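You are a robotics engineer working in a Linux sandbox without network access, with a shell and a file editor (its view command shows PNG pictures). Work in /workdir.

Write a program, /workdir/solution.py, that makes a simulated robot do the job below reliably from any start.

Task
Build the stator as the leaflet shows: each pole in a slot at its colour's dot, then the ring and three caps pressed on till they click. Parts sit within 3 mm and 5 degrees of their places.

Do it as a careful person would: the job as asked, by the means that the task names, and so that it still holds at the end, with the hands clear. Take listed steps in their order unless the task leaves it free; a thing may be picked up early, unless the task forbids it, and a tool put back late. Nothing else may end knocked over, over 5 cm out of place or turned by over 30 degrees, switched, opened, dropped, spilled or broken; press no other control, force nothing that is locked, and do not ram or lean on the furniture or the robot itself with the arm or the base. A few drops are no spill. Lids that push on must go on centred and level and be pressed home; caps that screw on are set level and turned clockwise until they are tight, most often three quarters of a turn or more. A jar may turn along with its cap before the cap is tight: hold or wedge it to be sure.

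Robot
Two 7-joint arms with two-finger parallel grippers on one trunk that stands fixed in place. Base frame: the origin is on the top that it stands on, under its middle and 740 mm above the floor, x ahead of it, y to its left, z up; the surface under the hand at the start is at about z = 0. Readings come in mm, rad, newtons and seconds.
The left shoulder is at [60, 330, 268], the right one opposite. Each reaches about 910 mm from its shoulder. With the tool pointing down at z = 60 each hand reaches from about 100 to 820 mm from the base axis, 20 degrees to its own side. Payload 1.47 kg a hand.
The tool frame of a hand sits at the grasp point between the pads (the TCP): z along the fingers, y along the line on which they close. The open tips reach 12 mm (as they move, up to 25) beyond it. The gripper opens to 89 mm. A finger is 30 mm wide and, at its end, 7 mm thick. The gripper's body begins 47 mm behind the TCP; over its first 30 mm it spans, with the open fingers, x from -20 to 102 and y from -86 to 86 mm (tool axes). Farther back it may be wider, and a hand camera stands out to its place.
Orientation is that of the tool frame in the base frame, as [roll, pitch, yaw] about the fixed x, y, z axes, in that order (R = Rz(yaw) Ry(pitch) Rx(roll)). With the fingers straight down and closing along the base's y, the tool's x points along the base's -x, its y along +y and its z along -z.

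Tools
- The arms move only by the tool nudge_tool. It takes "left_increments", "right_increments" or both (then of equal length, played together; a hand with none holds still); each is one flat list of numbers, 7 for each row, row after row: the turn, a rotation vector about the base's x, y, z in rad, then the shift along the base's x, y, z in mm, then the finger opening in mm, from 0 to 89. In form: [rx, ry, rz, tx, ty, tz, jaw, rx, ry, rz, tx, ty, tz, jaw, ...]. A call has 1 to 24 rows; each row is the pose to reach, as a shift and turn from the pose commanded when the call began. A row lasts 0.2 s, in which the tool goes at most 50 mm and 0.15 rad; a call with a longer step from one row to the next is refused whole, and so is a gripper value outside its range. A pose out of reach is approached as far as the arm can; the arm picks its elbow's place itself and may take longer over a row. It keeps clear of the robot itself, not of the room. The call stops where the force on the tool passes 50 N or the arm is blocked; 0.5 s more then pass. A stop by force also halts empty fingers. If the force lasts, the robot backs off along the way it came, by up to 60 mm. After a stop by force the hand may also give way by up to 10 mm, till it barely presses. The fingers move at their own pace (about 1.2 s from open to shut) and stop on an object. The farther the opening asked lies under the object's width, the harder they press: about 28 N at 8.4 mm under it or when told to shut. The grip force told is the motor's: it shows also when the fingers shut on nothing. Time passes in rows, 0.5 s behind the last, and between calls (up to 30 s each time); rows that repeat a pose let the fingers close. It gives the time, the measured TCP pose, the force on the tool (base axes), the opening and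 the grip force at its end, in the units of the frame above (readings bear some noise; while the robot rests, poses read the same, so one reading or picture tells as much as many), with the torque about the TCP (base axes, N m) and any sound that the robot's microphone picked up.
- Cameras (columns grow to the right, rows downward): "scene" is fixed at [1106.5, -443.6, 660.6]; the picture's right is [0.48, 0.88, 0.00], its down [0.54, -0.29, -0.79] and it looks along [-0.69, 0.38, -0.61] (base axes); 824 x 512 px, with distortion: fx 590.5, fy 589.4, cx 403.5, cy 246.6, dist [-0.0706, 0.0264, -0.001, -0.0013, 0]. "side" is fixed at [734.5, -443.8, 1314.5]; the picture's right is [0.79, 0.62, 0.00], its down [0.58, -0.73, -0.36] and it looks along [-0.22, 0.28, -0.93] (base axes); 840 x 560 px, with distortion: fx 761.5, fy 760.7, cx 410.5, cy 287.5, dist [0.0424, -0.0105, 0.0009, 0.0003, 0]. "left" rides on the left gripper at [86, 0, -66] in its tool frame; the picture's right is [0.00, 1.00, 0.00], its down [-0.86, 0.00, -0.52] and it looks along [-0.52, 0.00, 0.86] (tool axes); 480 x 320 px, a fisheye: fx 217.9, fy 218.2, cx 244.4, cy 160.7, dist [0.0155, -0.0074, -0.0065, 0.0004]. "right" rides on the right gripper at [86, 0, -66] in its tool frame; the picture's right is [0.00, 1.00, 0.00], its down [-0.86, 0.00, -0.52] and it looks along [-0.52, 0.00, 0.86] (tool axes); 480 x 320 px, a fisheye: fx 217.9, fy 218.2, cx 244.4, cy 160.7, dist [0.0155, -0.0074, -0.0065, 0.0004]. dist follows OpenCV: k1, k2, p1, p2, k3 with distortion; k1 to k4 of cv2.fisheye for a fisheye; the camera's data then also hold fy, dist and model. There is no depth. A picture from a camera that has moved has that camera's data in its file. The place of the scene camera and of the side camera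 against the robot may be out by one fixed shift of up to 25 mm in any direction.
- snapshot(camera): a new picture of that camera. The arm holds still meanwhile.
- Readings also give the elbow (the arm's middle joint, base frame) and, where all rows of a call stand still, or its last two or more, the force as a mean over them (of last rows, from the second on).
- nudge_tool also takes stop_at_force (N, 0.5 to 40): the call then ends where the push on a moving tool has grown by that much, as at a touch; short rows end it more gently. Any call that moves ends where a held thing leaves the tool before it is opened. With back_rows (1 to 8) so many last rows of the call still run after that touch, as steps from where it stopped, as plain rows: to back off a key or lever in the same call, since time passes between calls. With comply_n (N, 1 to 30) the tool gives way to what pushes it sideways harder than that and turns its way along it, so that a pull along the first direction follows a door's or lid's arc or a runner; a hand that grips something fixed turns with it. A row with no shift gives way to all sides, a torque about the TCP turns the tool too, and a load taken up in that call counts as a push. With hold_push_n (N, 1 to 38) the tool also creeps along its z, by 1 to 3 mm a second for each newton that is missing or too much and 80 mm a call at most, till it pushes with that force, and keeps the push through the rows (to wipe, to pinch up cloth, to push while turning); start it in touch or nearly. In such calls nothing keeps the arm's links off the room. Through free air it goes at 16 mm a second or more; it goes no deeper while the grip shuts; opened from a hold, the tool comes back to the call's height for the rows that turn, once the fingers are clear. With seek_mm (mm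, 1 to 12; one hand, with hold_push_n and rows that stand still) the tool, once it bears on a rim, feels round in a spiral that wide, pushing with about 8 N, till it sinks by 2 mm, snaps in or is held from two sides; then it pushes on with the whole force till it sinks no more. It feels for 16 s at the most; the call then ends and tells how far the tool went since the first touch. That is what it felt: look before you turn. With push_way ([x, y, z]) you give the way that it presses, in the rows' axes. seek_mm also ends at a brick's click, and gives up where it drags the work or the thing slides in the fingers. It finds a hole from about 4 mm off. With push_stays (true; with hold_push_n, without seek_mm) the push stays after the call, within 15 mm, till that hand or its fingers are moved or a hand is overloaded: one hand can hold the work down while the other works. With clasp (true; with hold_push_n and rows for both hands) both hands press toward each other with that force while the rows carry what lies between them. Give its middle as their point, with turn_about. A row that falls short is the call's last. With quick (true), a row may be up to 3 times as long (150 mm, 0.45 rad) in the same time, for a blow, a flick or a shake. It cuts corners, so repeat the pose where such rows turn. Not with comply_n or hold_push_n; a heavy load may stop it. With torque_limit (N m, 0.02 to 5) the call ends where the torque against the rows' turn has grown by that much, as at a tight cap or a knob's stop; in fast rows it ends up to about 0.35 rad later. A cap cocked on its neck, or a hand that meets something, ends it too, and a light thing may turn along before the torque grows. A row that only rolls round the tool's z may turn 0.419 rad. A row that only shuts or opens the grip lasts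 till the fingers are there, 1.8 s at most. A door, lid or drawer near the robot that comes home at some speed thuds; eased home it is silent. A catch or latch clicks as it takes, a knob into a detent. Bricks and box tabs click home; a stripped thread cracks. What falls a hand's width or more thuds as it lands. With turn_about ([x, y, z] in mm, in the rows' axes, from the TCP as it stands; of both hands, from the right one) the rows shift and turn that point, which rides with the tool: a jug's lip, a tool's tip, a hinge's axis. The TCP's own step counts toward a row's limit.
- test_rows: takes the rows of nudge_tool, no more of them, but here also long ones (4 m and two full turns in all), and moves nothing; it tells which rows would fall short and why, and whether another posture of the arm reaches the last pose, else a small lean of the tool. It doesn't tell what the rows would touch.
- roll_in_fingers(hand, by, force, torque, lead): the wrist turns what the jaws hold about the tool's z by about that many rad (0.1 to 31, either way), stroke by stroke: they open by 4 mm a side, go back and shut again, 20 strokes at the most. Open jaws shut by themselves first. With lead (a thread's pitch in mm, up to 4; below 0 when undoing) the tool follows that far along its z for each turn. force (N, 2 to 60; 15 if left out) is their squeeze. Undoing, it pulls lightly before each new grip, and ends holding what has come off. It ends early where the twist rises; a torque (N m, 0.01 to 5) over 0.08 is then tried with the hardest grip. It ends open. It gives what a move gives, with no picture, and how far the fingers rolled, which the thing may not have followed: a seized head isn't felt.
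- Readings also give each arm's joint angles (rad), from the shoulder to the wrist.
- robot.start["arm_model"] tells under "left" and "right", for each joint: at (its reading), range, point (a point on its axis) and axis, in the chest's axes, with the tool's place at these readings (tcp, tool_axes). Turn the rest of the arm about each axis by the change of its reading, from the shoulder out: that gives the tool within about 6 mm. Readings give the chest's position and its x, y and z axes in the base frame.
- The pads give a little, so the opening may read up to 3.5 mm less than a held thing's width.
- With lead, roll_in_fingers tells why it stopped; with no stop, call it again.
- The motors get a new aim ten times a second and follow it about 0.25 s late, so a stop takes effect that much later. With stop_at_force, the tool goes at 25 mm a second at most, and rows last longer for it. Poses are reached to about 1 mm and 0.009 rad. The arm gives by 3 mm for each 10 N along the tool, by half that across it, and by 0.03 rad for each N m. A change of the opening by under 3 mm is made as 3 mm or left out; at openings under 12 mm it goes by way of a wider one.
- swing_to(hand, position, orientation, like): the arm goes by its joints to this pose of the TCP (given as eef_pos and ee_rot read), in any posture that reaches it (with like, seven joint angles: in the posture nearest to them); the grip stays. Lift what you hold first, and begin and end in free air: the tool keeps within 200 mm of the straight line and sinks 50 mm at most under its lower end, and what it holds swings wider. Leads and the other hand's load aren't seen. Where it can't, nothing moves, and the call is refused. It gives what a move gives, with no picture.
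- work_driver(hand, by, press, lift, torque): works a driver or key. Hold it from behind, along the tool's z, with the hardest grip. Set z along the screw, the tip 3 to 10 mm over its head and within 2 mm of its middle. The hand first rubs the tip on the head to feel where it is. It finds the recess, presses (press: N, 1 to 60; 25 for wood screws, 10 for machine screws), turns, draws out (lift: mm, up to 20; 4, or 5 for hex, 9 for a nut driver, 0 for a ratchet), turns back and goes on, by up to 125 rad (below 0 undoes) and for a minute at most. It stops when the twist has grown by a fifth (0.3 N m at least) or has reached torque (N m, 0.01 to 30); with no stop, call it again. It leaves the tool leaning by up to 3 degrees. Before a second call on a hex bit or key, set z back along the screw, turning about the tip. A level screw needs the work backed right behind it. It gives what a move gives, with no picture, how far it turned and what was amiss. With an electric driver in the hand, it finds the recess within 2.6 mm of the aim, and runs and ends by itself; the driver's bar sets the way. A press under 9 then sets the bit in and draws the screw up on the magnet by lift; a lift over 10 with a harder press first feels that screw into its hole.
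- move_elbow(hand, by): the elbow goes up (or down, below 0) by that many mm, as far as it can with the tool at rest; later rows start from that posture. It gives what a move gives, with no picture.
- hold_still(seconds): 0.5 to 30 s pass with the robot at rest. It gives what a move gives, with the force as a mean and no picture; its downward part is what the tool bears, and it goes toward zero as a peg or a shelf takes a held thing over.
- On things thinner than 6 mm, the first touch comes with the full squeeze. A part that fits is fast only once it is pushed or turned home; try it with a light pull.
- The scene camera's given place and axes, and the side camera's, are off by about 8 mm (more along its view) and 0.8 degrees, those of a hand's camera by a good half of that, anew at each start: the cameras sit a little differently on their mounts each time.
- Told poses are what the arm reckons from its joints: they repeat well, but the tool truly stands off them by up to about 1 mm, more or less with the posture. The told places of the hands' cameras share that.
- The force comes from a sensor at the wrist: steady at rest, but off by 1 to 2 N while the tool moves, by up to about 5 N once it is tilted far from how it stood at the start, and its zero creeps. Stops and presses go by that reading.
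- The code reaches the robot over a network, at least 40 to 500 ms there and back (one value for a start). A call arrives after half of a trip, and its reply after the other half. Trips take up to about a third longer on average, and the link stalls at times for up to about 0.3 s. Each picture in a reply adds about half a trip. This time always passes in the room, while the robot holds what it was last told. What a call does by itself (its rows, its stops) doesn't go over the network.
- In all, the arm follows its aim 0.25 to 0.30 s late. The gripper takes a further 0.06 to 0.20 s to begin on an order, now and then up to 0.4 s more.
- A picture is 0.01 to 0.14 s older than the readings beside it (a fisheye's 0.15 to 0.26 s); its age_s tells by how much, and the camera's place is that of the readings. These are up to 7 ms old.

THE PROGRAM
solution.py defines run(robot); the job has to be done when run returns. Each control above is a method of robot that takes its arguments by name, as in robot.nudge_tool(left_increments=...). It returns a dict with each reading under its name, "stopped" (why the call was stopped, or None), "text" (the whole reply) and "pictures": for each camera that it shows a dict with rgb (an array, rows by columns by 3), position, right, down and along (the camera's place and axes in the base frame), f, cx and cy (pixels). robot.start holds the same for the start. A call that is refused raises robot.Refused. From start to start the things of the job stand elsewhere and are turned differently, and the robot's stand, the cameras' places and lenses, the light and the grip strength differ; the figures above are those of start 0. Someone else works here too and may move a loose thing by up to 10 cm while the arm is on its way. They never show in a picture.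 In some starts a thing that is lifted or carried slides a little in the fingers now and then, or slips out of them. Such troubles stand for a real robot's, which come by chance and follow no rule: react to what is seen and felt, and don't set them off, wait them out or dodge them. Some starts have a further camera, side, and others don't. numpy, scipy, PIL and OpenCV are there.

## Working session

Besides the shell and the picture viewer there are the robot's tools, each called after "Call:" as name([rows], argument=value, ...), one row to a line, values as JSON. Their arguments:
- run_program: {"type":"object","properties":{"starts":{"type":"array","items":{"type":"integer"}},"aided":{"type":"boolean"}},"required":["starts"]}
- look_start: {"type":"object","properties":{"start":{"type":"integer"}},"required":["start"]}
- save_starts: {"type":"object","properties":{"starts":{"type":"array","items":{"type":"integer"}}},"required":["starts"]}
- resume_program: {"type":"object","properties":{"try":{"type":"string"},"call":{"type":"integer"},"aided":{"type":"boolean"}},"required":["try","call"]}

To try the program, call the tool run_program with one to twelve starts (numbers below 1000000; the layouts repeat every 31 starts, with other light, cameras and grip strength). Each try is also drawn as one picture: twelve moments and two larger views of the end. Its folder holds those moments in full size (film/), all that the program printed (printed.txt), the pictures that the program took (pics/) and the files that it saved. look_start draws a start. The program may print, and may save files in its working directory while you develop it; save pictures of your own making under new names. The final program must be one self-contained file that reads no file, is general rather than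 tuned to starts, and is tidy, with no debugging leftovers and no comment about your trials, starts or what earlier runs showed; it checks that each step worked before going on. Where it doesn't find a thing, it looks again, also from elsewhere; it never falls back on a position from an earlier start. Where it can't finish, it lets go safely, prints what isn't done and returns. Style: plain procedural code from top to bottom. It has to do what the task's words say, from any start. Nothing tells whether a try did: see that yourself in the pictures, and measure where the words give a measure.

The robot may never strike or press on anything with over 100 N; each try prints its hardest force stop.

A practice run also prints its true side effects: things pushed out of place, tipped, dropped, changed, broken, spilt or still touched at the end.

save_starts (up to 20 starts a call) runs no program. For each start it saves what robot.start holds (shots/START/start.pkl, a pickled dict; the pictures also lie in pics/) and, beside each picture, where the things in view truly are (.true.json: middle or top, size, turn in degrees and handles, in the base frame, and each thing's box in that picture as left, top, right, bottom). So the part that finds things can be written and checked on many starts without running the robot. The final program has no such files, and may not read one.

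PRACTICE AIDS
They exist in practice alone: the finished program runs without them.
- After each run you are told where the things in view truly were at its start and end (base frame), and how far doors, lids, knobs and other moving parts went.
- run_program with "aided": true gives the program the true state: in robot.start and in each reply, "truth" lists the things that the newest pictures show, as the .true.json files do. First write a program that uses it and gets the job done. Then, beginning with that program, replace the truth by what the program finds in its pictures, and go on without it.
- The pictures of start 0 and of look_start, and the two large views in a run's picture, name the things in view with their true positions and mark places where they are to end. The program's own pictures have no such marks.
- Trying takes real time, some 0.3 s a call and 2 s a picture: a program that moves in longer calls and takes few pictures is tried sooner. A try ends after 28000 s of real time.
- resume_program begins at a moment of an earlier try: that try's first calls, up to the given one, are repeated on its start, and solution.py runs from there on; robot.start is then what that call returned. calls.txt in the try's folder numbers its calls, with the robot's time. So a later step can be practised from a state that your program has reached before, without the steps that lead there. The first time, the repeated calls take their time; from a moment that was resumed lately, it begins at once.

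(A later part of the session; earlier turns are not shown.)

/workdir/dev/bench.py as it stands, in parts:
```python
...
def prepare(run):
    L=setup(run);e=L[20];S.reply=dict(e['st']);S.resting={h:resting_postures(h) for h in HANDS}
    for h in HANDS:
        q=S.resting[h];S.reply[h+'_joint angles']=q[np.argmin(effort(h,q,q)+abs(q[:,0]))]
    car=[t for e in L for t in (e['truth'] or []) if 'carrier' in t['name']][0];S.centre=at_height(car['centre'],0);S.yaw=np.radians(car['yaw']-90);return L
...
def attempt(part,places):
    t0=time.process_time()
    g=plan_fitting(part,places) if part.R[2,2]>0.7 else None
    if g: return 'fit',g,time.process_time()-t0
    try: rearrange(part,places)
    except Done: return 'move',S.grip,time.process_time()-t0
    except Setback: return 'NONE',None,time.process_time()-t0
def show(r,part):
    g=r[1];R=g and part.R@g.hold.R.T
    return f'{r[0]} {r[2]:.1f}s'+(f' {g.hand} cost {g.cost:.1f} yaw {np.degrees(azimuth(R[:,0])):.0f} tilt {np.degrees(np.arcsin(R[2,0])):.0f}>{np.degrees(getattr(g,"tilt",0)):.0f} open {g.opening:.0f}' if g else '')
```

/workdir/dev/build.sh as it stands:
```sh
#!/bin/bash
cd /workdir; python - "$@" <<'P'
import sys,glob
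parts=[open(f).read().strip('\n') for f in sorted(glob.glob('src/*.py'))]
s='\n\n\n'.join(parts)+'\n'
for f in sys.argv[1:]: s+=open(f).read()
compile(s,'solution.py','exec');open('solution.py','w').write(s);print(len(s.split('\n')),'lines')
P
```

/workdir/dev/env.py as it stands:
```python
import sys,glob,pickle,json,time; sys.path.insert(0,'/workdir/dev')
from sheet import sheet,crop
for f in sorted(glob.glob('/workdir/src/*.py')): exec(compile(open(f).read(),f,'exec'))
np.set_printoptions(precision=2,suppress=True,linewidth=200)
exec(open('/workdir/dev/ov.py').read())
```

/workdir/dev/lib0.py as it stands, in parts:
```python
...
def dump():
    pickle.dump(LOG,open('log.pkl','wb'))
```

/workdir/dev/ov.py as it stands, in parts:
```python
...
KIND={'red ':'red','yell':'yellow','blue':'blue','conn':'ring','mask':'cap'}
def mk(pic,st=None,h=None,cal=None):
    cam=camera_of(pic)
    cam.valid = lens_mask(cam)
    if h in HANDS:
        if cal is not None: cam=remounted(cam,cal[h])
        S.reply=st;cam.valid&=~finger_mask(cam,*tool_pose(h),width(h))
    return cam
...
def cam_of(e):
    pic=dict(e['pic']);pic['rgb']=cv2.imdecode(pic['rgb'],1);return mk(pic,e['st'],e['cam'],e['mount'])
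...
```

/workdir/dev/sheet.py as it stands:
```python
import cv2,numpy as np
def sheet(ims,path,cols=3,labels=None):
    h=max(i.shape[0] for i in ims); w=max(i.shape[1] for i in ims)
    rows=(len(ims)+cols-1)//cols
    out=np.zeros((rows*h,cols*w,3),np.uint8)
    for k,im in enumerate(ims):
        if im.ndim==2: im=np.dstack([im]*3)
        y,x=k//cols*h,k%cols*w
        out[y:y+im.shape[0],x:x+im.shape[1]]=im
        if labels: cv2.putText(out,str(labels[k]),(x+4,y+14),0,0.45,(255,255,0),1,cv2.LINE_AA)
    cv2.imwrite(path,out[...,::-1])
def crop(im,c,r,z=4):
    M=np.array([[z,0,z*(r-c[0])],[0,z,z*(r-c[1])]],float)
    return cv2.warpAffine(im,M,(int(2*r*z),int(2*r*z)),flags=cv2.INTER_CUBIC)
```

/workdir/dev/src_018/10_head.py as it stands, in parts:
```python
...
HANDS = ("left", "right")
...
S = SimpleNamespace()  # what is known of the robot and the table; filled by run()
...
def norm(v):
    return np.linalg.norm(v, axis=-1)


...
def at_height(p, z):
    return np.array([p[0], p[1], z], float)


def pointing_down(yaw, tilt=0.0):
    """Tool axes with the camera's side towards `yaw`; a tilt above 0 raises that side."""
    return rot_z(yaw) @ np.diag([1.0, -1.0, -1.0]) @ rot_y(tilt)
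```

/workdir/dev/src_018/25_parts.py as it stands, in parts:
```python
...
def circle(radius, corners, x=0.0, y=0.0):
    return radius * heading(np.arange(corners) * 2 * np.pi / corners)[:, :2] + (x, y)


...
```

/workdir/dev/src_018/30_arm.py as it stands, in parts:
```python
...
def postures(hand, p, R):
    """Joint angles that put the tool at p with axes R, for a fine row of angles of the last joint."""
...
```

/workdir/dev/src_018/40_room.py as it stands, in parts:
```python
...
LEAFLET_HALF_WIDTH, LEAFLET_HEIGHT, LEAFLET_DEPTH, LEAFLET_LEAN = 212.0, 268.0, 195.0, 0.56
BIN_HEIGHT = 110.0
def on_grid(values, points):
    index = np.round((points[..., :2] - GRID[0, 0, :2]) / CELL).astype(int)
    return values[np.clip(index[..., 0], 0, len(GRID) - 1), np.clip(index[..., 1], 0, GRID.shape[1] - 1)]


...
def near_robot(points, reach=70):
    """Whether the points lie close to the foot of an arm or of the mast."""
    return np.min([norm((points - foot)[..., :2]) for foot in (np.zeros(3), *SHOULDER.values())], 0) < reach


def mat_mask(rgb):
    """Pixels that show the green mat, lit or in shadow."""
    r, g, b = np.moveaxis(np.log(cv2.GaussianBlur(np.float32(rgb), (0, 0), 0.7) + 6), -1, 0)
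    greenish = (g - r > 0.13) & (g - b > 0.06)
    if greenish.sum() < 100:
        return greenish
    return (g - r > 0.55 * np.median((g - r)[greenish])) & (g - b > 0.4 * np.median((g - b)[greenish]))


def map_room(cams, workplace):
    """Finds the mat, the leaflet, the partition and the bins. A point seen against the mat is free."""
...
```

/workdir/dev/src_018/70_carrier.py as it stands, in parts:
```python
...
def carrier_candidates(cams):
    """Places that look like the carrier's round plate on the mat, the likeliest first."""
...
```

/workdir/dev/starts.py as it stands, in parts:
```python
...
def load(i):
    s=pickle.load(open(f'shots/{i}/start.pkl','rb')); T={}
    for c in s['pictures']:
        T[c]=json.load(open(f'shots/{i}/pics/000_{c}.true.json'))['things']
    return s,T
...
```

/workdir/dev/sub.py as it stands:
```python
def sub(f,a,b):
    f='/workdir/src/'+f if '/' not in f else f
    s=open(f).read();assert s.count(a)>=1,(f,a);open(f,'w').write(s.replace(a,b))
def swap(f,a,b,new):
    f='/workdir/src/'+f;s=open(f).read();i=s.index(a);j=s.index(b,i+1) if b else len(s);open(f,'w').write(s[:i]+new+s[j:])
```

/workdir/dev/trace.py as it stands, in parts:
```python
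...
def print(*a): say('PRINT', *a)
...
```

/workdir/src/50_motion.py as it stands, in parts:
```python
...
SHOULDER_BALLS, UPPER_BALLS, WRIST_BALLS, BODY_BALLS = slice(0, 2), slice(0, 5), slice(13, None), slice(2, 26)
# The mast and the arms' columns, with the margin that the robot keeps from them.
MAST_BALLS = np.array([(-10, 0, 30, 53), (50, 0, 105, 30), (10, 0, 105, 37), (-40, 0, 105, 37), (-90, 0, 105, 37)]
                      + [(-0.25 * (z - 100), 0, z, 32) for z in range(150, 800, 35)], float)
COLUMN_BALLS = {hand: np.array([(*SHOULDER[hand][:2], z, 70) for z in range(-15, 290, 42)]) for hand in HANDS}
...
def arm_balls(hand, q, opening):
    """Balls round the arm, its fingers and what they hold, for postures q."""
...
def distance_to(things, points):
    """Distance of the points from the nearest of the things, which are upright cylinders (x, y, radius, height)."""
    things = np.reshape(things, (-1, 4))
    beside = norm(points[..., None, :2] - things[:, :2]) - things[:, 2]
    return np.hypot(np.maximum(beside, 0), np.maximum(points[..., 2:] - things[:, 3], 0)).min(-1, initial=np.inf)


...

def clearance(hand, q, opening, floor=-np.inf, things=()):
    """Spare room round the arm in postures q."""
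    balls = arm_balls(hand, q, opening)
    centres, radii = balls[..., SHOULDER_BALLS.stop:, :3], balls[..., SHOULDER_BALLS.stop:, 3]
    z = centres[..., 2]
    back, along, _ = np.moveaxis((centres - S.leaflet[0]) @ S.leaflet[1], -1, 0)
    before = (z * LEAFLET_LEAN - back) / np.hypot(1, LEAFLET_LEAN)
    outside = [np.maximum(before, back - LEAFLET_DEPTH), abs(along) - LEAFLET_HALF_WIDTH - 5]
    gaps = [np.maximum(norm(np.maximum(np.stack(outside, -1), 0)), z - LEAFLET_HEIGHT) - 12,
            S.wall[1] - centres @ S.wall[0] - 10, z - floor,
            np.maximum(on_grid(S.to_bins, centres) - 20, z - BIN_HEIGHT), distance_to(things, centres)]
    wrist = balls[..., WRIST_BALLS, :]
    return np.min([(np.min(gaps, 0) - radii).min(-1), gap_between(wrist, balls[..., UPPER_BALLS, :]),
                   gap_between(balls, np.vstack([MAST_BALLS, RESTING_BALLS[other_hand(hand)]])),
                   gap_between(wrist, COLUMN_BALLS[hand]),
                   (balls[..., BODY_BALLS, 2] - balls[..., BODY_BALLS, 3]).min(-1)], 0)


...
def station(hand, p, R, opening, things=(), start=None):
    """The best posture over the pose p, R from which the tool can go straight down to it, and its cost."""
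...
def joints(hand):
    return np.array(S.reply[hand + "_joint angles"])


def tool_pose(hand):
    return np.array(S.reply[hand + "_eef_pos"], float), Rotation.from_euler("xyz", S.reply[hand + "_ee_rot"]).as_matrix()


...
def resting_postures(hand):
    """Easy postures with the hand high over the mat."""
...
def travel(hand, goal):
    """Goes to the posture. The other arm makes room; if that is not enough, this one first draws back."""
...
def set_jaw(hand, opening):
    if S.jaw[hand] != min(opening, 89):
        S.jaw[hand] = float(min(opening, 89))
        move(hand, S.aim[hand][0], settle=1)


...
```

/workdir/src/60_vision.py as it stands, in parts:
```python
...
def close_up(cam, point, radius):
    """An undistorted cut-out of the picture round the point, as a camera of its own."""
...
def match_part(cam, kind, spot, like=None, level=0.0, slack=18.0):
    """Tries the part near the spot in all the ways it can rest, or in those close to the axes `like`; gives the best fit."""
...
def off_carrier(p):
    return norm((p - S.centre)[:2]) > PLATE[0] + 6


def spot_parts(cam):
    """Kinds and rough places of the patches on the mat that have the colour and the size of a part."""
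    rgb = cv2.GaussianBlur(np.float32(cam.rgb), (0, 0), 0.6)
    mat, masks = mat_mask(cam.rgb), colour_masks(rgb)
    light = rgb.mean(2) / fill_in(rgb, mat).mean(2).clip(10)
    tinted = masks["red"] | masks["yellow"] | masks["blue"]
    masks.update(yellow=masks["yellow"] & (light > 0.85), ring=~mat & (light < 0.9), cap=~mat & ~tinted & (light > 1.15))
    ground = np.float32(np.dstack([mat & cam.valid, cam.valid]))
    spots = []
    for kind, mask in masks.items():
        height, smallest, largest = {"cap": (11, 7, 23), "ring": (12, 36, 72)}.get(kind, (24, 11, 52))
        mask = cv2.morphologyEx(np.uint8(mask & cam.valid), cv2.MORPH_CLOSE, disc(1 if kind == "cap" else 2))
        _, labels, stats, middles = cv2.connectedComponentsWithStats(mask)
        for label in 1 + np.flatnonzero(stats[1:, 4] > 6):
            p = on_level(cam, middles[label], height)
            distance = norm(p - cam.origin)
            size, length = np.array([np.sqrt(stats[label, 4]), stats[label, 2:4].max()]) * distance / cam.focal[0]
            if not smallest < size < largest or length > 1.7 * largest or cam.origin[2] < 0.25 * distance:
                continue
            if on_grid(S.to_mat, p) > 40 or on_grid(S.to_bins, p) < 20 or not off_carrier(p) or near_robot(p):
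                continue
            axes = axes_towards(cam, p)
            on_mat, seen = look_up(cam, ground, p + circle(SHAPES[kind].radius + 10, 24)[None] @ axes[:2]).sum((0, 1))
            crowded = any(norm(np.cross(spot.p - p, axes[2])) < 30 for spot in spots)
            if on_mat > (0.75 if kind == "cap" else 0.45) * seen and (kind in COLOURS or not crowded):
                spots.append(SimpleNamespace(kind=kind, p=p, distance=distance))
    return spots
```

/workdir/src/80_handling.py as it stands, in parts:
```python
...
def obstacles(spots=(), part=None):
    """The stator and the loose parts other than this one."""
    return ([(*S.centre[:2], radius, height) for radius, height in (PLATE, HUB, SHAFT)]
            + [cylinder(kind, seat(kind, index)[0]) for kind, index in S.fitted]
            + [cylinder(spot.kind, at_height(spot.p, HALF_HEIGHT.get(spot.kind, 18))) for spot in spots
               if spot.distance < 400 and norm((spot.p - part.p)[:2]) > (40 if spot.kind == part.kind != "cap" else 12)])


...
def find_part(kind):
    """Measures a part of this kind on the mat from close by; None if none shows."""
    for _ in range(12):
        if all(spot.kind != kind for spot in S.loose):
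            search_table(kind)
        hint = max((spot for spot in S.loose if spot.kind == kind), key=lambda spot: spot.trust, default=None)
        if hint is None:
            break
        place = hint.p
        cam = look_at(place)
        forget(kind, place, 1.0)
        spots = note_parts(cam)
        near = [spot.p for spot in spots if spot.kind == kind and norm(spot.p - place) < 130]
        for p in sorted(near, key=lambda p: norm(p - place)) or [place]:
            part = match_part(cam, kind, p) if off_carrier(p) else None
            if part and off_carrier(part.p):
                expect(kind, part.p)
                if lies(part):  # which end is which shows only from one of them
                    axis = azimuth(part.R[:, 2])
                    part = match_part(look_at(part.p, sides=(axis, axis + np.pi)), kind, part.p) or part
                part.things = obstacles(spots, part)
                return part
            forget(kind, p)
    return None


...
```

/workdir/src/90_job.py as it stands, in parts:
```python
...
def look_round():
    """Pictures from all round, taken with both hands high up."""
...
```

```bash
cd /workdir; cat > dev/t36.py <<'E'
exec(open('dev/bench.py').read())
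ims=[]
for run,kind,xy,n0 in(('018_start8','red',(98,-6),130),('018_start5','red',(390,889),180)):
    L=prepare(run);keep=S.reply
    for e in [e for e in L if e['n']>n0][:4]:
        cam=cam_of(e);S.reply=keep;spots=spot_parts(cam);part=match_part(cam,kind,at_height(xy,19))
        if not part: print('none');continue
        part.things=obstacles(spots,part)
        print(run,e['n'],part.p,part.R[2],[(s.kind,s.p.round(0),round(s.distance)) for s in spots if norm(s.p-part.p)<90]);print('   ',show(attempt(part,[0,3,6]),part))
    ims.append(cam.rgb)
cv2.imwrite('view/a.png',np.hstack(ims)[...,::-1])
E
python dev/t36.py; sed -n '/ 13[0-9] /p' runs/018_start8/trace.txt | head -5 | cut -c1-200;  sed -n '/ 1[89][0-9] /p' runs/018_start5/trace.txt | head -8 | cut -c1-200
```

```text
018_start8 138 [96.54 -6.44 19.  ] [0. 0. 1.] [('red', array([92., -8., 24.]), 217)]
    NONE 0.8s
018_start8 141 [96.82 -5.85 19.  ] [0. 0. 1.] [('red', array([92., -4., 24.]), 221)]
    NONE 0.8s
018_start8 144 [96.66 -6.27 19.  ] [0. 0. 1.] [('red', array([92., -7., 24.]), 220)]
    NONE 0.8s
018_start8 147 [96.65 -6.29 19.  ] [0. 0. 1.] [('red', array([91., -6., 24.]), 221)]
    NONE 0.8s
018_start5 181 [389.77 888.38  18.4 ] [-1.  0.  0.] [('red', array([383., 886.,  24.]), 224)]
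    move 14.6s left cost 12.1 yaw 53 tilt 55>-15 open 61
none
018_start5 190 [389.16 886.69  18.4 ] [-1.  0.  0.] [('red', array([386., 873.,  24.]), 598)]
    move 15.1s left cost 12.3 yaw 56 tilt 55>-15 open 61
018_start5 193 [389.12 886.4   18.4 ] [-1.  0.  0.] [('red', array([387., 875.,  24.]), 568)]
    move 15.4s left cost 12.6 yaw 60 tilt 55>-15 open 61
 132    top 74.4
 133 install -> ==== red 4 clock 225.1
 138 match_part -> red [96.6 -6.4 19. ] y-179.4 up1.0 mis0.09 mk0.9 li1.01 red [98, -6, 19]y-180t0
 138 PRINT red pole: no hand can take the part where it lies; trying again.
  73 survey -> key 5 182 colours [1 2 0 1 2 0 1 2 0] 11.0 leaflet [560. 385.   0.] loose [('re', 16), ('re', 12), ('re', 18), ('ye', 10), ('ye', 12), ('bl', 17), ('bl', 8), ('ri', 7), ('ye', 13), ('bl
 181 match_part -> red NONE at [272.1 784.1  15. ] red [390, 889, 18]y-127t90
 185 match_part -> red [584.2 413.4  13.3] y138.0 up0.0 mis0.67 mk0.5 li0.83 yell[490, 382, 19]y61t0
 190 match_part -> red [576.9 427.2  13.3] y153.7 up0.0 mis0.70 mk0.5 li0.79 stat[643, 398, 133]y-90t0
 190 PRINT red pole: no hand can take the part where it lies; trying again.
 193 match_part -> red [575.1 419.2  18.5] y-58.3 up0.0 mis0.71 mk0.8 li0.82 stat[643, 398, 133]y-90t0
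 197 match_part -> red [582.3 425.2  13.3] y149.4 up0.0 mis0.59 mk0.4 li0.87 stat[643, 398, 133]y-90t0
 197 PRINT red pole: no hand can take the part where it lies; trying again.
```

View /workdir/view/a.png

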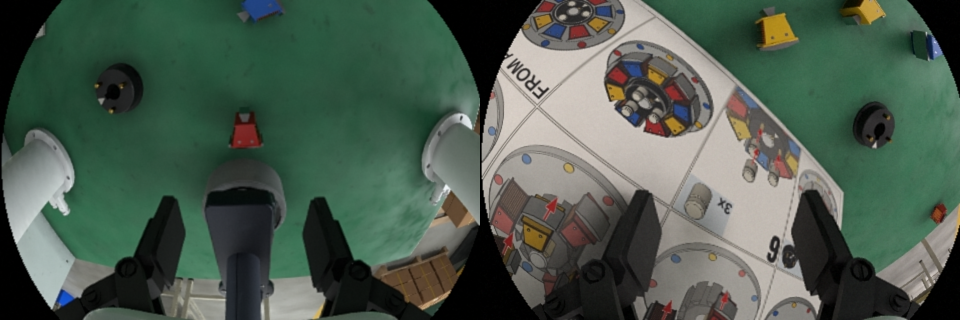

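```bash
cd /workdir; cat > dev/exp11.py <<'E'

def run(robot):
    import pickle
    S.robot, S.reply, S.random = robot, robot.start, np.random.default_rng(0)
    S.aim, S.settled = {hand: tool_pose(hand) for hand in HANDS}, True
    S.jaw, S.held, S.mount = dict.fromkeys(HANDS, 89.0), dict.fromkeys(HANDS), dict.fromkeys(HANDS, np.zeros(6))
    S.failed, S.blocked, S.resting, S.calibrated = {hand: [] for hand in HANDS}, [], {}, []
    S.yaw, S.loose, S.fitted, S.clicks, S.stator_looks = 0.0, [], [], 0, 0
    S.fixed_cameras=['scene']
    wide=look_round();S.centre=carrier_candidates(wide)[0];map_room(wide,S.centre);S.resting = {hand: resting_postures(hand) for hand in HANDS}
    out=[];h='right';set_jaw(h,50)
    for yaw,tilt in [(0,0),(45,0),(90,0),(135,0),(180,0),(180,35),(180,50),(140,50),(180,65),(0,-20)]:
        R=pointing_down(np.radians(yaw),np.radians(tilt));p=np.array([230.,0,160])
        q,c=station(h,p,R,50)
        if not np.isfinite(c): print('no',yaw,tilt);continue
        try: travel(h,q)
        except Setback as e: print(e);continue
        for z in (56,30):
            for y in (0,-50,-90):
                rows=[[0,0,0,0,y,z-160,50]]+[[0,0,0,-60-7*k,y,z-160,50] for k in range(23)]
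                r=robot.test_rows(right_increments=np.ravel(rows).tolist())
                out.append((yaw,tilt,z,y,joints(h),{a:b for a,b in r.items() if a not in('pictures','truth')}))
    pickle.dump(out,open('probe.pkl','wb'));print(out[0][-1]['text'][:1500],list(out[0][-1]))
E
dev/build.sh dev/exp11.py
```

```text
1672 lines
```

Call:
run_program(starts=[8], aided=true)

```text
start 8: the program ran to its end; ended at 87 s after 101 calls; force stops 0; side effects: none; picture: runs/020_start8/film.png
truly, at the start (base frame, mm): stator carrier middle [454.0, 45.0, 32.0], turned 120.0 degrees; red stator pole middle [395.0, -206.0, 19.0], turned -151.0 degrees; yellow stator pole middle [693.0, -118.0, 19.0], turned 41.0 degrees; blue stator pole middle [214.0, -22.0, 19.0], turned -56.0 degrees; red stator pole middle [609.0, 14.0, 19.0], turned -75.0 degrees; yellow stator pole middle [286.0, 142.0, 19.0], turned 69.0 degrees; blue stator pole middle [509.0, -101.0, 19.0], turned -29.0 degrees; red stator pole middle [98.0, -6.0, 19.0], turned -180.0 degrees; yellow stator pole middle [299.0, 77.0, 19.0], turned 6.0 degrees; blue stator pole middle [603.0, 122.0, 19.0], turned -91.0 degrees; connection ring middle [150.0, 134.0, 14.0], turned -160.0 degrees; masking cap middle [674.0, 34.0, 9.0], turned -121.0 degrees; masking cap middle [809.0, 95.0, 9.0], turned 74.0 degrees; masking cap middle [734.0, -7.0, 9.0], turned -8.0 degrees; stator leaflet middle [472.0, 321.0, 133.0], turned -7.0 degrees
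truly, at the end (base frame, mm): stator carrier middle [454.0, 45.0, 32.0], turned 120.0 degrees; red stator pole middle [395.0, -206.0, 19.0], turned -151.0 degrees; yellow stator pole middle [693.0, -118.0, 19.0], turned 41.0 degrees; blue stator pole middle [214.0, -22.0, 19.0], turned -56.0 degrees; red stator pole middle [609.0, 14.0, 19.0], turned -75.0 degrees; yellow stator pole middle [286.0, 142.0, 19.0], turned 69.0 degrees; blue stator pole middle [509.0, -101.0, 19.0], turned -29.0 degrees; red stator pole middle [98.0, -6.0, 19.0], turned -180.0 degrees; yellow stator pole middle [299.0, 77.0, 19.0], turned 6.0 degrees; blue stator pole middle [603.0, 122.0, 19.0], turned -91.0 degrees; connection ring middle [150.0, 134.0, 14.0], turned -160.0 degrees; masking cap middle [674.0, 34.0, 9.0], turned -121.0 degrees; masking cap middle [809.0, 95.0, 9.0], turned 74.0 degrees; masking cap middle [734.0, -7.0, 9.0], turned -8.0 degrees; stator leaflet middle [472.0, 321.0, 133.0], turned -7.0 degrees
right hand would fall short: row 18, 19, 20, 21, 22, 23, 24 (row 18: the arm would meet the robot's body; short by 7.0 mm and 0.0 rad; no clear posture reaches the last pose from here) ['stopped', 'text', 'right hand would fall short']
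```

```bash
cd /workdir; cat > dev/t37.py <<'E'
exec(open('dev/env.py').read())
import re
S.held=dict.fromkeys(HANDS)
for yaw,tilt,z,y,q0,r in pickle.load(open('runs/020_start8/probe.pkl','rb')):
    m=re.search(r'\(row (\d+): (.*?); short by ([\d.]+)',r['text'])
    if not m: print(yaw,tilt,z,y,r['text'][:80]);continue
    row=int(m[1]);x=230-60-7*(row-2)+float(m[3]) if row>1 else 230
    R=pointing_down(np.radians(yaw),np.radians(tilt));Q=postures('right',np.array([x,y,z]),R)
    if not len(Q): print(yaw,tilt,z,y,x,m[2]);continue
    q=Q[np.argmin(norm(Q-q0))];b=arm_balls('right',q,50)[17:];c=MAST_BALLS
    G=norm(b[:,None,:3]-c[None,:,:3])-b[:,None,3]-c[None,:,3];i,j=np.unravel_index(G.argmin(),G.shape)
    print(yaw,tilt,z,y,'x %.0f'%x,m[2][:30],'gap %.0f'%G.min(),i+17,j,b[i].round(0))
E
python dev/t37.py
```

```text
0 0 56 0 x 65 the arm would meet the robot's gap -26 23 5 [ 25.  -0. 158.  32.]
0 0 56 -50 x 66 the arm would meet the robot's gap -36 29 1 [ 66.  -7. 101.  24.]
0 0 56 -90 x 28 the arm would meet the robot's gap -11 29 2 [ 28. -47. 101.  24.]
0 0 30 0 x 72 the arm would meet the robot's gap -35 22 1 [ 72.  24. 118.  40.]
0 0 30 -50 x 67 the arm would meet the robot's gap -36 22 1 [ 67. -26. 118.  40.]
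0 0 30 -90 x 35 the arm would meet the robot's gap -5 22 2 [ 35. -66. 118.  40.]
45 0 56 0 x 86 the arm would meet the robot's gap -23 22 1 [ 69.  17. 144.  40.]
45 0 56 -50 x 80 the arm would meet the robot's gap -34 29 1 [ 50. -20. 101.  24.]
45 0 56 -90 every row is in reach
45 0 30 0 x 88 the arm would meet the robot's gap -40 22 1 [ 71.  17. 118.  40.]
45 0 30 -50 x 90 the arm would meet the robot's gap -28 22 1 [ 73. -33. 118.  40.]
45 0 30 -90 every row is in reach
90 0 56 0 x 93 the arm would meet the robot's gap -50 29 1 [ 50.   0. 101.  24.]
90 0 56 -50 x 74 the arm would meet the robot's gap -7 29 2 [ 31. -50. 101.  24.]
90 0 56 -90 x 26 the arm would meet the robot's gap -32 25 2 [ 26.  -4. 130.  25.]
90 0 30 0 x 107 the arm would meet the robot's gap -35 22 1 [ 83.   0. 118.  40.]
90 0 30 -50 x 77 the arm would meet the robot's gap -18 22 1 [ 53. -50. 118.  40.]
90 0 30 -90 x 35 the arm would meet the robot's gap -39 25 1 [ 35.  -4. 104.  25.]
135 0 56 0 x 86 the arm would meet the robot's gap -23 22 1 [ 69. -17. 144.  40.]
135 0 56 -50 x 88 the arm would meet the robot's gap -30 25 2 [ 27.  11. 130.  25.]
135 0 56 -90 x 80 the arm would meet the robot's gap -22 25 2 [ 19. -29. 130.  25.]
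135 0 30 0 x 87 the arm would meet the robot's gap -41 22 1 [ 70. -17. 118.  40.]
135 0 30 -50 x 102 the arm would meet the robot's gap -41 25 1 [ 41.  11. 104.  25.]
135 0 30 -90 x 95 the arm would meet the robot's gap -24 25 2 [ 34. -29. 104.  25.]
180 0 56 0 x 117 the arm would meet the robot's gap -29 25 2 [ 31.  -0. 130.  25.]
180 0 56 -50 x 66 the arm would meet the robot's gap -36 33 1 [ 66.  -7. 101.  24.]
180 0 56 -90 x 28 the arm would meet the robot's gap -11 33 2 [ 28. -47. 101.  24.]
180 0 30 0 x 124 the arm would meet the robot's gap -43 25 1 [ 38.  -0. 104.  25.]
180 0 30 -50 x 66 the arm would meet the robot's gap -37 21 1 [ 66. -26. 118.  40.]
180 0 30 -90 x 35 the arm would meet the robot's gap -5 21 2 [ 35. -66. 118.  40.]
180 35 56 0 x 73 the arm would meet the robot's gap 3 25 5 [ 45.   0. 166.  25.]
180 35 56 -50 x 76 the arm would meet the robot's gap -0 33 1 [102.  -7.  93.  24.]
180 35 56 -90 x 29 the arm would meet the robot's gap -5 33 1 [ 55. -47.  93.  24.]
180 35 30 0 x 67 the arm would meet the robot's gap -18 25 1 [ 39.   0. 140.  25.]
180 35 30 -50 x 69 the arm would meet the robot's gap 4 21 1 [119. -26. 102.  40.]
180 35 30 -90 x 27 the arm would meet the robot's gap -0 32 0 [ 32. -55.  38.  17.]
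180 50 56 0 x 69 the arm would meet the robot's gap 12 27 0 [ 52. -29.  54.   7.]
180 50 56 -50 x 73 the arm would meet the robot's gap 7 33 1 [108.  -7.  85.  24.]
180 50 56 -90 x 29 the arm would meet the robot's gap -1 33 1 [ 64. -47.  85.  24.]
180 50 30 0 x 73 the arm would meet the robot's gap -9 25 1 [ 74.   0. 143.  25.]
180 50 30 -50 x 76 the arm would meet the robot's gap 12 31 0 [ 59. -21.  28.   7.]
180 50 30 -90 x 30 the arm would meet the robot's gap 3 32 0 [ 37. -55.  36.  17.]
140 50 56 0 x 90 the arm would meet the robot's gap 11 28 1 [ 73. -31.  62.  17.]
140 50 56 -50 x 52 the arm would meet the robot's gap 12 32 1 [ 80. -28.  62.  17.]
140 50 56 -90 x 48 the arm would meet the robot's gap 29 31 0 [ 54. -57.  54.   7.]
140 50 30 0 x 94 the arm would meet the robot's gap 4 25 1 [ 95.  -1. 143.  25.]
140 50 30 -50 x 55 the arm would meet the robot's gap 9 25 1 [ 56. -51. 143.  25.]
140 50 30 -90 x 47 the arm would meet the robot's gap 25 31 0 [ 53. -57.  28.   7.]
180 65 56 0 x 69 the arm would meet the robot's gap 14 31 0 [52. 29. 58.  7.]
180 65 56 -50 x 72 the arm would meet the robot's gap 9 32 1 [ 81. -15.  60.  17.]
180 65 56 -90 x 30 the arm would meet the robot's gap 6 33 1 [ 71. -47.  75.  24.]
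180 65 30 0 x 75 the arm would meet the robot's gap 10 25 1 [106.  -0. 139.  25.]
180 65 30 -50 x 78 the arm would meet the robot's gap 14 31 0 [ 61. -21.  32.   7.]
180 65 30 -90 x 33 the arm would meet the robot's gap 5 32 0 [ 42. -55.  34.  17.]
0 -20 56 0 x 69 the arm would meet the robot's gap -6 22 1 [ 99.  24. 139.  40.]
0 -20 56 -50 x 73 the arm would meet the robot's gap -14 29 1 [89. -7. 99. 24.]
0 -20 56 -90 x 29 the arm would meet the robot's gap -6 29 1 [ 45. -47.  99.  24.]
0 -20 30 0 x 64 the arm would meet the robot's gap -26 23 1 [ 61.  -0. 140.  32.]
0 -20 30 -50 x 68 the arm would meet the robot's gap -15 22 1 [ 98. -26. 113.  40.]
0 -20 30 -90 x 27 the arm would meet the robot's gap -3 22 1 [ 57. -66. 113.  40.]
```

```bash
cd /workdir; cat > dev/t38.py <<'E'
exec(open('dev/env.py').read())
ims=[]
def view_of(cam,c,rad=130):
    v=close_up(cam,np.array(c,float),rad);z=420/(2*v.half+1)
    im=np.uint8(np.clip(255*(cv2.resize(v.rgb,(420,420),interpolation=cv2.INTER_CUBIC).clip(0,255)/255)**.55,0,255))
    def px(P):
        s=(P-v.origin)@v.axes.T;return np.int32((s[...,:2]/s[...,2:]*v.focal+v.half+.5)*z)
    for zz,col in((0,(255,0,0)),(50,(255,255,0)),(100,(0,255,255)),(150,(255,0,255))):
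        for x in(-100,-50,0,50,100): cv2.circle(im,tuple(map(int,px(np.array([x,0,zz])))),2,col,-1)
    cv2.polylines(im,[px(np.c_[circle(40,30),np.zeros(30)])],True,(255,0,0),1)
    return im
best=[]
for run in('018_start13','018_start8','018_start3','018_start18'):
    for e in pickle.load(open(f'runs/{run}/log.pkl','rb')):
        if e['cam'] in HANDS:
            o=np.array(e['pic']['position']);a=np.array(e['pic']['along']);d=np.array([0,0,80])-o
            if d@a/norm(d)>0.6 and e['mount'][e['cam']].any(): best.append((norm(d)+3*abs(o[0])+abs(o[2]-150),run,e))
best.sort(key=lambda b:b[0])
for b in best[:30:5]: print(b[1],b[2]['n'],np.round(b[2]['pic']['position']));ims.append(view_of(cam_of(b[2]),(0,0,80)))
cv2.imwrite('view/a.png',np.vstack([np.hstack(ims[:3]),np.hstack(ims[3:6])])[...,::-1])
E
python dev/t38.py
```

```text
018_start13 164 [ -1. 164. 167.]
018_start13 225 [ 34. 218. 225.]
018_start13 336 [-47. 141. 263.]
018_start13 148 [ 77.  34. 263.]
018_start8 138 [158.  39. 226.]
018_start8 186 [175. -42. 226.]
```

View /workdir/view/a.png

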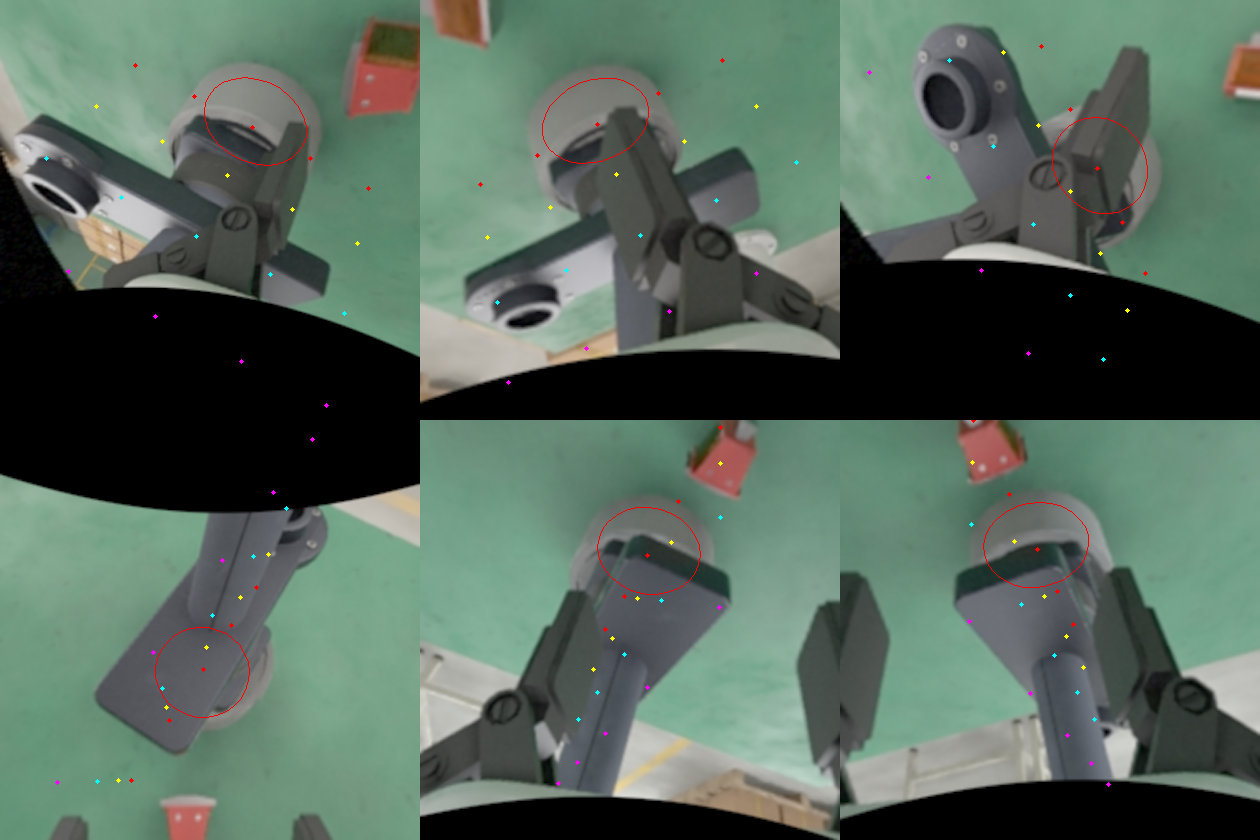

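```bash
cd /workdir; cat > dev/t39.py <<'E'
exec(open('dev/env.py').read())
def ray(run,n,u,v):
    e=[e for e in pickle.load(open(f'runs/{run}/log.pkl','rb')) if e['n']==n][0];vw=close_up(cam_of(e),np.array([0,0,80.]),130);z=420/(2*vw.half+1)
    d=np.array([(u/z-vw.half-.5)/vw.focal,(v/z-vw.half-.5)/vw.focal,1])@vw.axes;return vw.origin,d/norm(d)
def tri(rs):
    A=sum(np.eye(3)-np.outer(d,d) for o,d in rs);b=sum((np.eye(3)-np.outer(d,d))@o for o,d in rs);p=np.linalg.solve(A,b);return p.round(0),[round(float(norm(np.cross(p-o,d))),1) for o,d in rs]
a,b='018_start13','018_start8'
for c in([(a,148,96,275),(b,138,212,128),(b,186,116,180)],[(a,148,180,332),(b,138,310,178),(b,186,215,138)],[(a,148,96,275),(b,138,310,178),(b,186,215,138)],[(a,148,180,332),(b,138,212,128),(b,186,116,180)]):
    print(tri([ray(*x) for x in c]))
print('lower',tri([ray(b,138,215,113),ray(b,186,118,155)]),tri([ray(b,138,308,152),ray(b,186,212,123)]))
E
python dev/t39.py
```

```text
(array([ 83.,   9., 128.]), [25.1, 19.2, 7.4])
(array([ 74.,  -7., 108.]), [31.7, 13.8, 18.9])
(array([ 70., -25., 102.]), [0.1, 0.8, 0.9])
(array([ 71.,  25., 103.]), [0.0, 1.4, 1.4])
lower (array([68., 25., 85.]), [0.0, 0.0]) (array([ 69., -24.,  86.]), [1.6, 1.6])
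```

```bash
cd /workdir; python - <<'E'
exec(open('dev/sub.py').read())
f='50_motion.py'
sub(f,'''MAST_BALLS = np.array([(-10, 0, 30, 53), (50, 0, 105, 30), (10, 0, 105, 37), (-40, 0, 105, 37), (-90, 0, 105, 37)]
                      + [(-0.25 * (z - 100), 0, z, 32) for z in range(150, 800, 35)], float)''','''MAST_BALLS = np.array([(-90, 0, 105, 34)] + [(-0.25 * (z - 100), 0, z, 31) for z in range(115, 800, 35)], float)
MAST_FOOT, MAST_PLATE = [(0, 0, 56, 42), (0, 0, 46, 90)], ((-27, 0, 94), (98, 25, 9))''')
swap(f,'def clearance(','    wrist = balls','''def clearance(hand, q, opening, floor=-np.inf, things=()):
    """Spare room round the arm in postures q."""
    balls = arm_balls(hand, q, opening)
    centres, radii = balls[..., SHOULDER_BALLS.stop:, :3], balls[..., SHOULDER_BALLS.stop:, 3]
    z = centres[..., 2]
    gaps = [to_leaflet(centres) - 12, S.wall[1] - centres @ S.wall[0] - 10, z - floor,
            np.maximum(on_grid(S.to_bins, centres) - 20, z - BIN_HEIGHT), distance_to([*things, *MAST_FOOT], centres),
            norm(np.maximum(abs(centres - MAST_PLATE[0]) - MAST_PLATE[1], 0)) - 4]
''')
f='40_room.py'
sub(f,'def mat_mask(','''def to_leaflet(points):
    """Distance of the points from the leaflet and its prop."""
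    back, along, z = np.moveaxis((points - S.leaflet[0]) @ S.leaflet[1], -1, 0)
    before = (z * LEAFLET_LEAN - back) / np.hypot(1, LEAFLET_LEAN)
    outside = np.stack([np.maximum(before, back - LEAFLET_DEPTH), abs(along) - LEAFLET_HALF_WIDTH - 5], -1)
    return np.maximum(norm(np.maximum(outside, 0)), z - LEAFLET_HEIGHT)


def on_leaflet(cam, p):
    """Whether the camera sees the leaflet, with its drawings of parts, when it looks towards p."""
    return to_leaflet(np.linspace(cam.origin, p, 60)).min() <= 0


def mat_mask(''')
f='60_vision.py'
sub(f,'''or not off_carrier(p) or near_robot(p):''','''or not off_carrier(p) or near_robot(p) or on_leaflet(cam, p):''')
f='80_handling.py'
sub(f,'''            if part and off_carrier(part.p):''','''            if part and off_carrier(part.p) and not on_leaflet(cam, part.p):''')
E
cat > dev/t40.py <<'E'
exec(open('dev/env.py').read())
# distribution of misfit/likeness for true and false matches in the traces
import re
T=[];F=[]
for f in sorted(glob.glob('runs/01[38]_*/trace.txt')):
    for l in open(f):
        m=re.search(r'match_part -> (\w+) \[(.*?)\] y(\S+) up(\S+) mis(\S+) mk(\S+) li(\S+) (....)\[(.*?)\]',l)
        if m:
            p=np.array(m[2].split(),float);t=np.array(m[3+6].split(','),float)
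            ok=KIND.get(m[8])==m[1] and norm(p[:2]-t[:2])<8
            (T if ok else F).append((m[1],float(m[5]),float(m[7]),f[5:-10],l[:4],m[8]))
for k in('red','yellow','blue','ring','cap'):
    a=np.array([t[1:3] for t in T if t[0]==k]);print(k,len(a),'misfit',np.percentile(a[:,0],[50,90,99,100]),'like',np.percentile(a[:,1],[0,1,10,50]))
print([f for f in F if f[3]!='018_start5'],len(F))
E
python dev/t40.py
```

```text
red 303 misfit [0.13 0.22 0.36 0.52] like [0.64 0.81 0.91 1.06]
yellow 217 misfit [0.15 0.28 0.41 0.45] like [0.58 0.63 0.81 0.9 ]
blue 228 misfit [0.11 0.26 0.45 0.57] like [0.55 0.57 0.85 1.03]
ring 51 misfit [0.12 0.17 0.21 0.21] like [0.84 0.84 0.88 0.95]
cap 148 misfit [0.25 0.34 0.49 0.51] like [0.81 0.93 1.25 1.47]
[('red', 0.5, 0.75, '013_start5', '  94', 'stat'), ('red', 0.34, 0.81, '013_start5', '  97', 'stat'), ('red', 0.3, 0.8, '013_start5', ' 101', 'stat'), ('red', 0.47, 0.73, '013_start5', ' 103', 'stat'), ('red', 0.48, 0.82, '013_start5', ' 112', 'stat'), ('red', 0.7, 0.76, '013_start5', ' 115', 'stat'), ('red', 0.21, 0.83, '013_start5', ' 119', 'stat'), ('red', 0.24, 0.8, '013_start5', ' 121', 'stat'), ('red', 0.47, 0.83, '013_start5', ' 132', 'stat'), ('red', 0.66, 0.76, '013_start5', ' 135', 'stat'), ('red', 0.21, 0.75, '013_start5', ' 139', 'stat'), ('red', 0.57, 0.62, '013_start5', ' 141', 'stat'), ('red', 0.64, 0.78, '013_start5', ' 146', 'stat'), ('red', 0.39, 0.77, '013_start5', ' 149', 'stat'), ('red', 0.28, 0.79, '013_start5', ' 153', 'stat'), ('red', 0.45, 0.72, '013_start5', ' 155', 'stat'), ('red', 0.51, 0.82, '013_start5', ' 165', 'stat'), ('red', 0.39, 0.73, '013_start5', ' 168', 'stat'), ('red', 0.27, 0.77, '013_start5', ' 175', 'stat'), ('red', 0.33, 0.74, '013_start5', ' 177', 'stat'), ('red', 0.4, 0.84, '013_start5',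 ' 190', 'stat'), ('red', 0.6, 0.77, '013_start5', ' 193', 'stat'), ('red', 0.17, 0.85, '013_start5', ' 200', 'stat'), ('red', 0.23, 0.84, '013_start5', ' 202', 'stat'), ('red', 0.46, 0.83, '013_start5', ' 214', 'stat'), ('red', 0.74, 0.8, '013_start5', ' 217', 'stat'), ('red', 0.24, 0.8, '013_start5', ' 221', 'stat'), ('red', 0.22, 0.79, '013_start5', ' 223', 'stat'), ('red', 0.72, 0.79, '013_start5', ' 232', 'stat'), ('red', 0.6, 0.78, '013_start5', ' 235', 'stat'), ('red', 0.28, 0.84, '013_start5', ' 242', 'stat'), ('red', 0.59, 0.8, '013_start5', ' 244', 'stat'), ('red', 0.47, 0.83, '013_start5', ' 259', 'stat'), ('red', 0.56, 0.77, '013_start5', ' 264', 'stat'), ('red', 0.19, 0.81, '013_start5', ' 268', 'stat'), ('red', 0.27, 0.75, '013_start5', ' 270', 'stat'), ('blue', 0.59, 0.62, '018_start20', ' 328', 'blue'), ('blue', 0.4, 0.56, '018_start20', ' 332', 'blue'), ('blue', 0.63, 0.59, '018_start20', ' 336', 'blue'), ('blue', 0.39, 0.64, '018_start20', ' 340', 'blue'), ('blue', 0.61, 0.97, '018_start20', ' 344', 'blue'), ('blue', 0.57, 1.0, '018_start20', ' 353', 'blue'), ('blue', 0.68, 0.75, '018_start20', ' 360', 'blue')] 75
```

```bash
cd /workdir; sed -n '/^ 3[2-9][0-9] /p' runs/018_start20/trace.txt | cut -c1-190 | head -24; python - <<'E'
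exec(open('/workdir/dev/env.py').read())
L=pickle.load(open('/workdir/runs/018_start20/log.pkl','rb'))
ims=[cam_of(e).rgb for e in L if e['n'] in(328,336,344,360)]
cv2.imwrite('/workdir/view/a.png',np.vstack([np.hstack(ims[:2]),np.hstack(ims[2:4])])[...,::-1])
E
```

```text
 328 match_part -> blue [ 82.8 244.2  18.5] y-124.9 up0.0 mis0.59 mk0.0 li0.62 blue[101, 224, 19]y-39t0
 332 match_part -> blue [ 73.1 273.7  18.5] y86.7 up0.0 mis0.40 mk1.0 li0.56 blue[101, 224, 19]y-39t0
 332 PRINT blue pole: no hand can take the part where it lies; trying again.
 336 match_part -> blue [ 74.  244.9  18.5] y-125.8 up0.0 mis0.63 mk0.0 li0.59 blue[101, 224, 19]y-39t0
 340 match_part -> blue [ 65.9 277.4  18.5] y96.0 up0.0 mis0.39 mk0.4 li0.64 blue[101, 224, 19]y-39t0
 340 PRINT blue pole: no hand can take the part where it lies; trying again.
 344 match_part -> blue [ 87.2 254.9  18.5] y-160.7 up0.0 mis0.61 mk0.0 li0.97 blue[101, 224, 19]y-39t0
 349 match_part -> blue NONE at [ 87.2 254.9  18.5] blue[101, 224, 19]y-39t0
 349 PRINT blue pole: no hand can take the part where it lies; trying again.
 353 match_part -> blue [ 86.4 253.   18.5] y35.7 up0.0 mis0.57 mk0.2 li1.00 blue[101, 224, 19]y-39t0
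 360 match_part -> blue [ 85.4 281.9  18.5] y-65.0 up0.0 mis0.68 mk0.0 li0.75 blue[101, 224, 19]y-39t0
 360 PRINT blue pole: no hand can take the part where it lies; trying again.
 365 match_part -> blue [ 99.8 223.9  18. ] y-39.0 up1.0 mis0.31 mk1.0 li0.56 blue[101, 224, 19]y-39t0
 365 pick_up left cost 9.7 index None tilt 34>34 [-2.  -0.  12.1]
 372 match_part -> blue [101.6 223.8  19. ] y-39.4 up1.0 mis0.06 mk0.5 li1.09 blue[101, 224, 19]y-39t0
 374 match_part -> blue [101.4 223.5  19. ] y-39.3 up1.0 mis0.14 mk1.0 li1.10 blue[101, 224, 19]y-39t0
 378 pick_up -> held [-1.9 -0.  12. ] w36.5 clock 660.0
 378 set_down left [240. -60.   0.] cost 5.1
 388 match_part -> blue [240.5 -60.7  19. ] y-83.8 up1.0 mis0.11 mk0.2 li0.97 blue[240, -61, 19]y-85t0
 388 pick_up right cost 3.1 index 6 tilt 0>0 [ 0.  -1.1 37.5]
 394 match_part -> blue [239.3 -60.9  19. ] y-84.5 up1.0 mis0.10 mk0.6 li0.97 blue[240, -61, 19]y-85t0
 396 match_part -> blue [238.7 -61.2  19. ] y-84.8 up1.0 mis0.16 mk0.8 li1.05 blue[240, -61, 19]y-85t0
```

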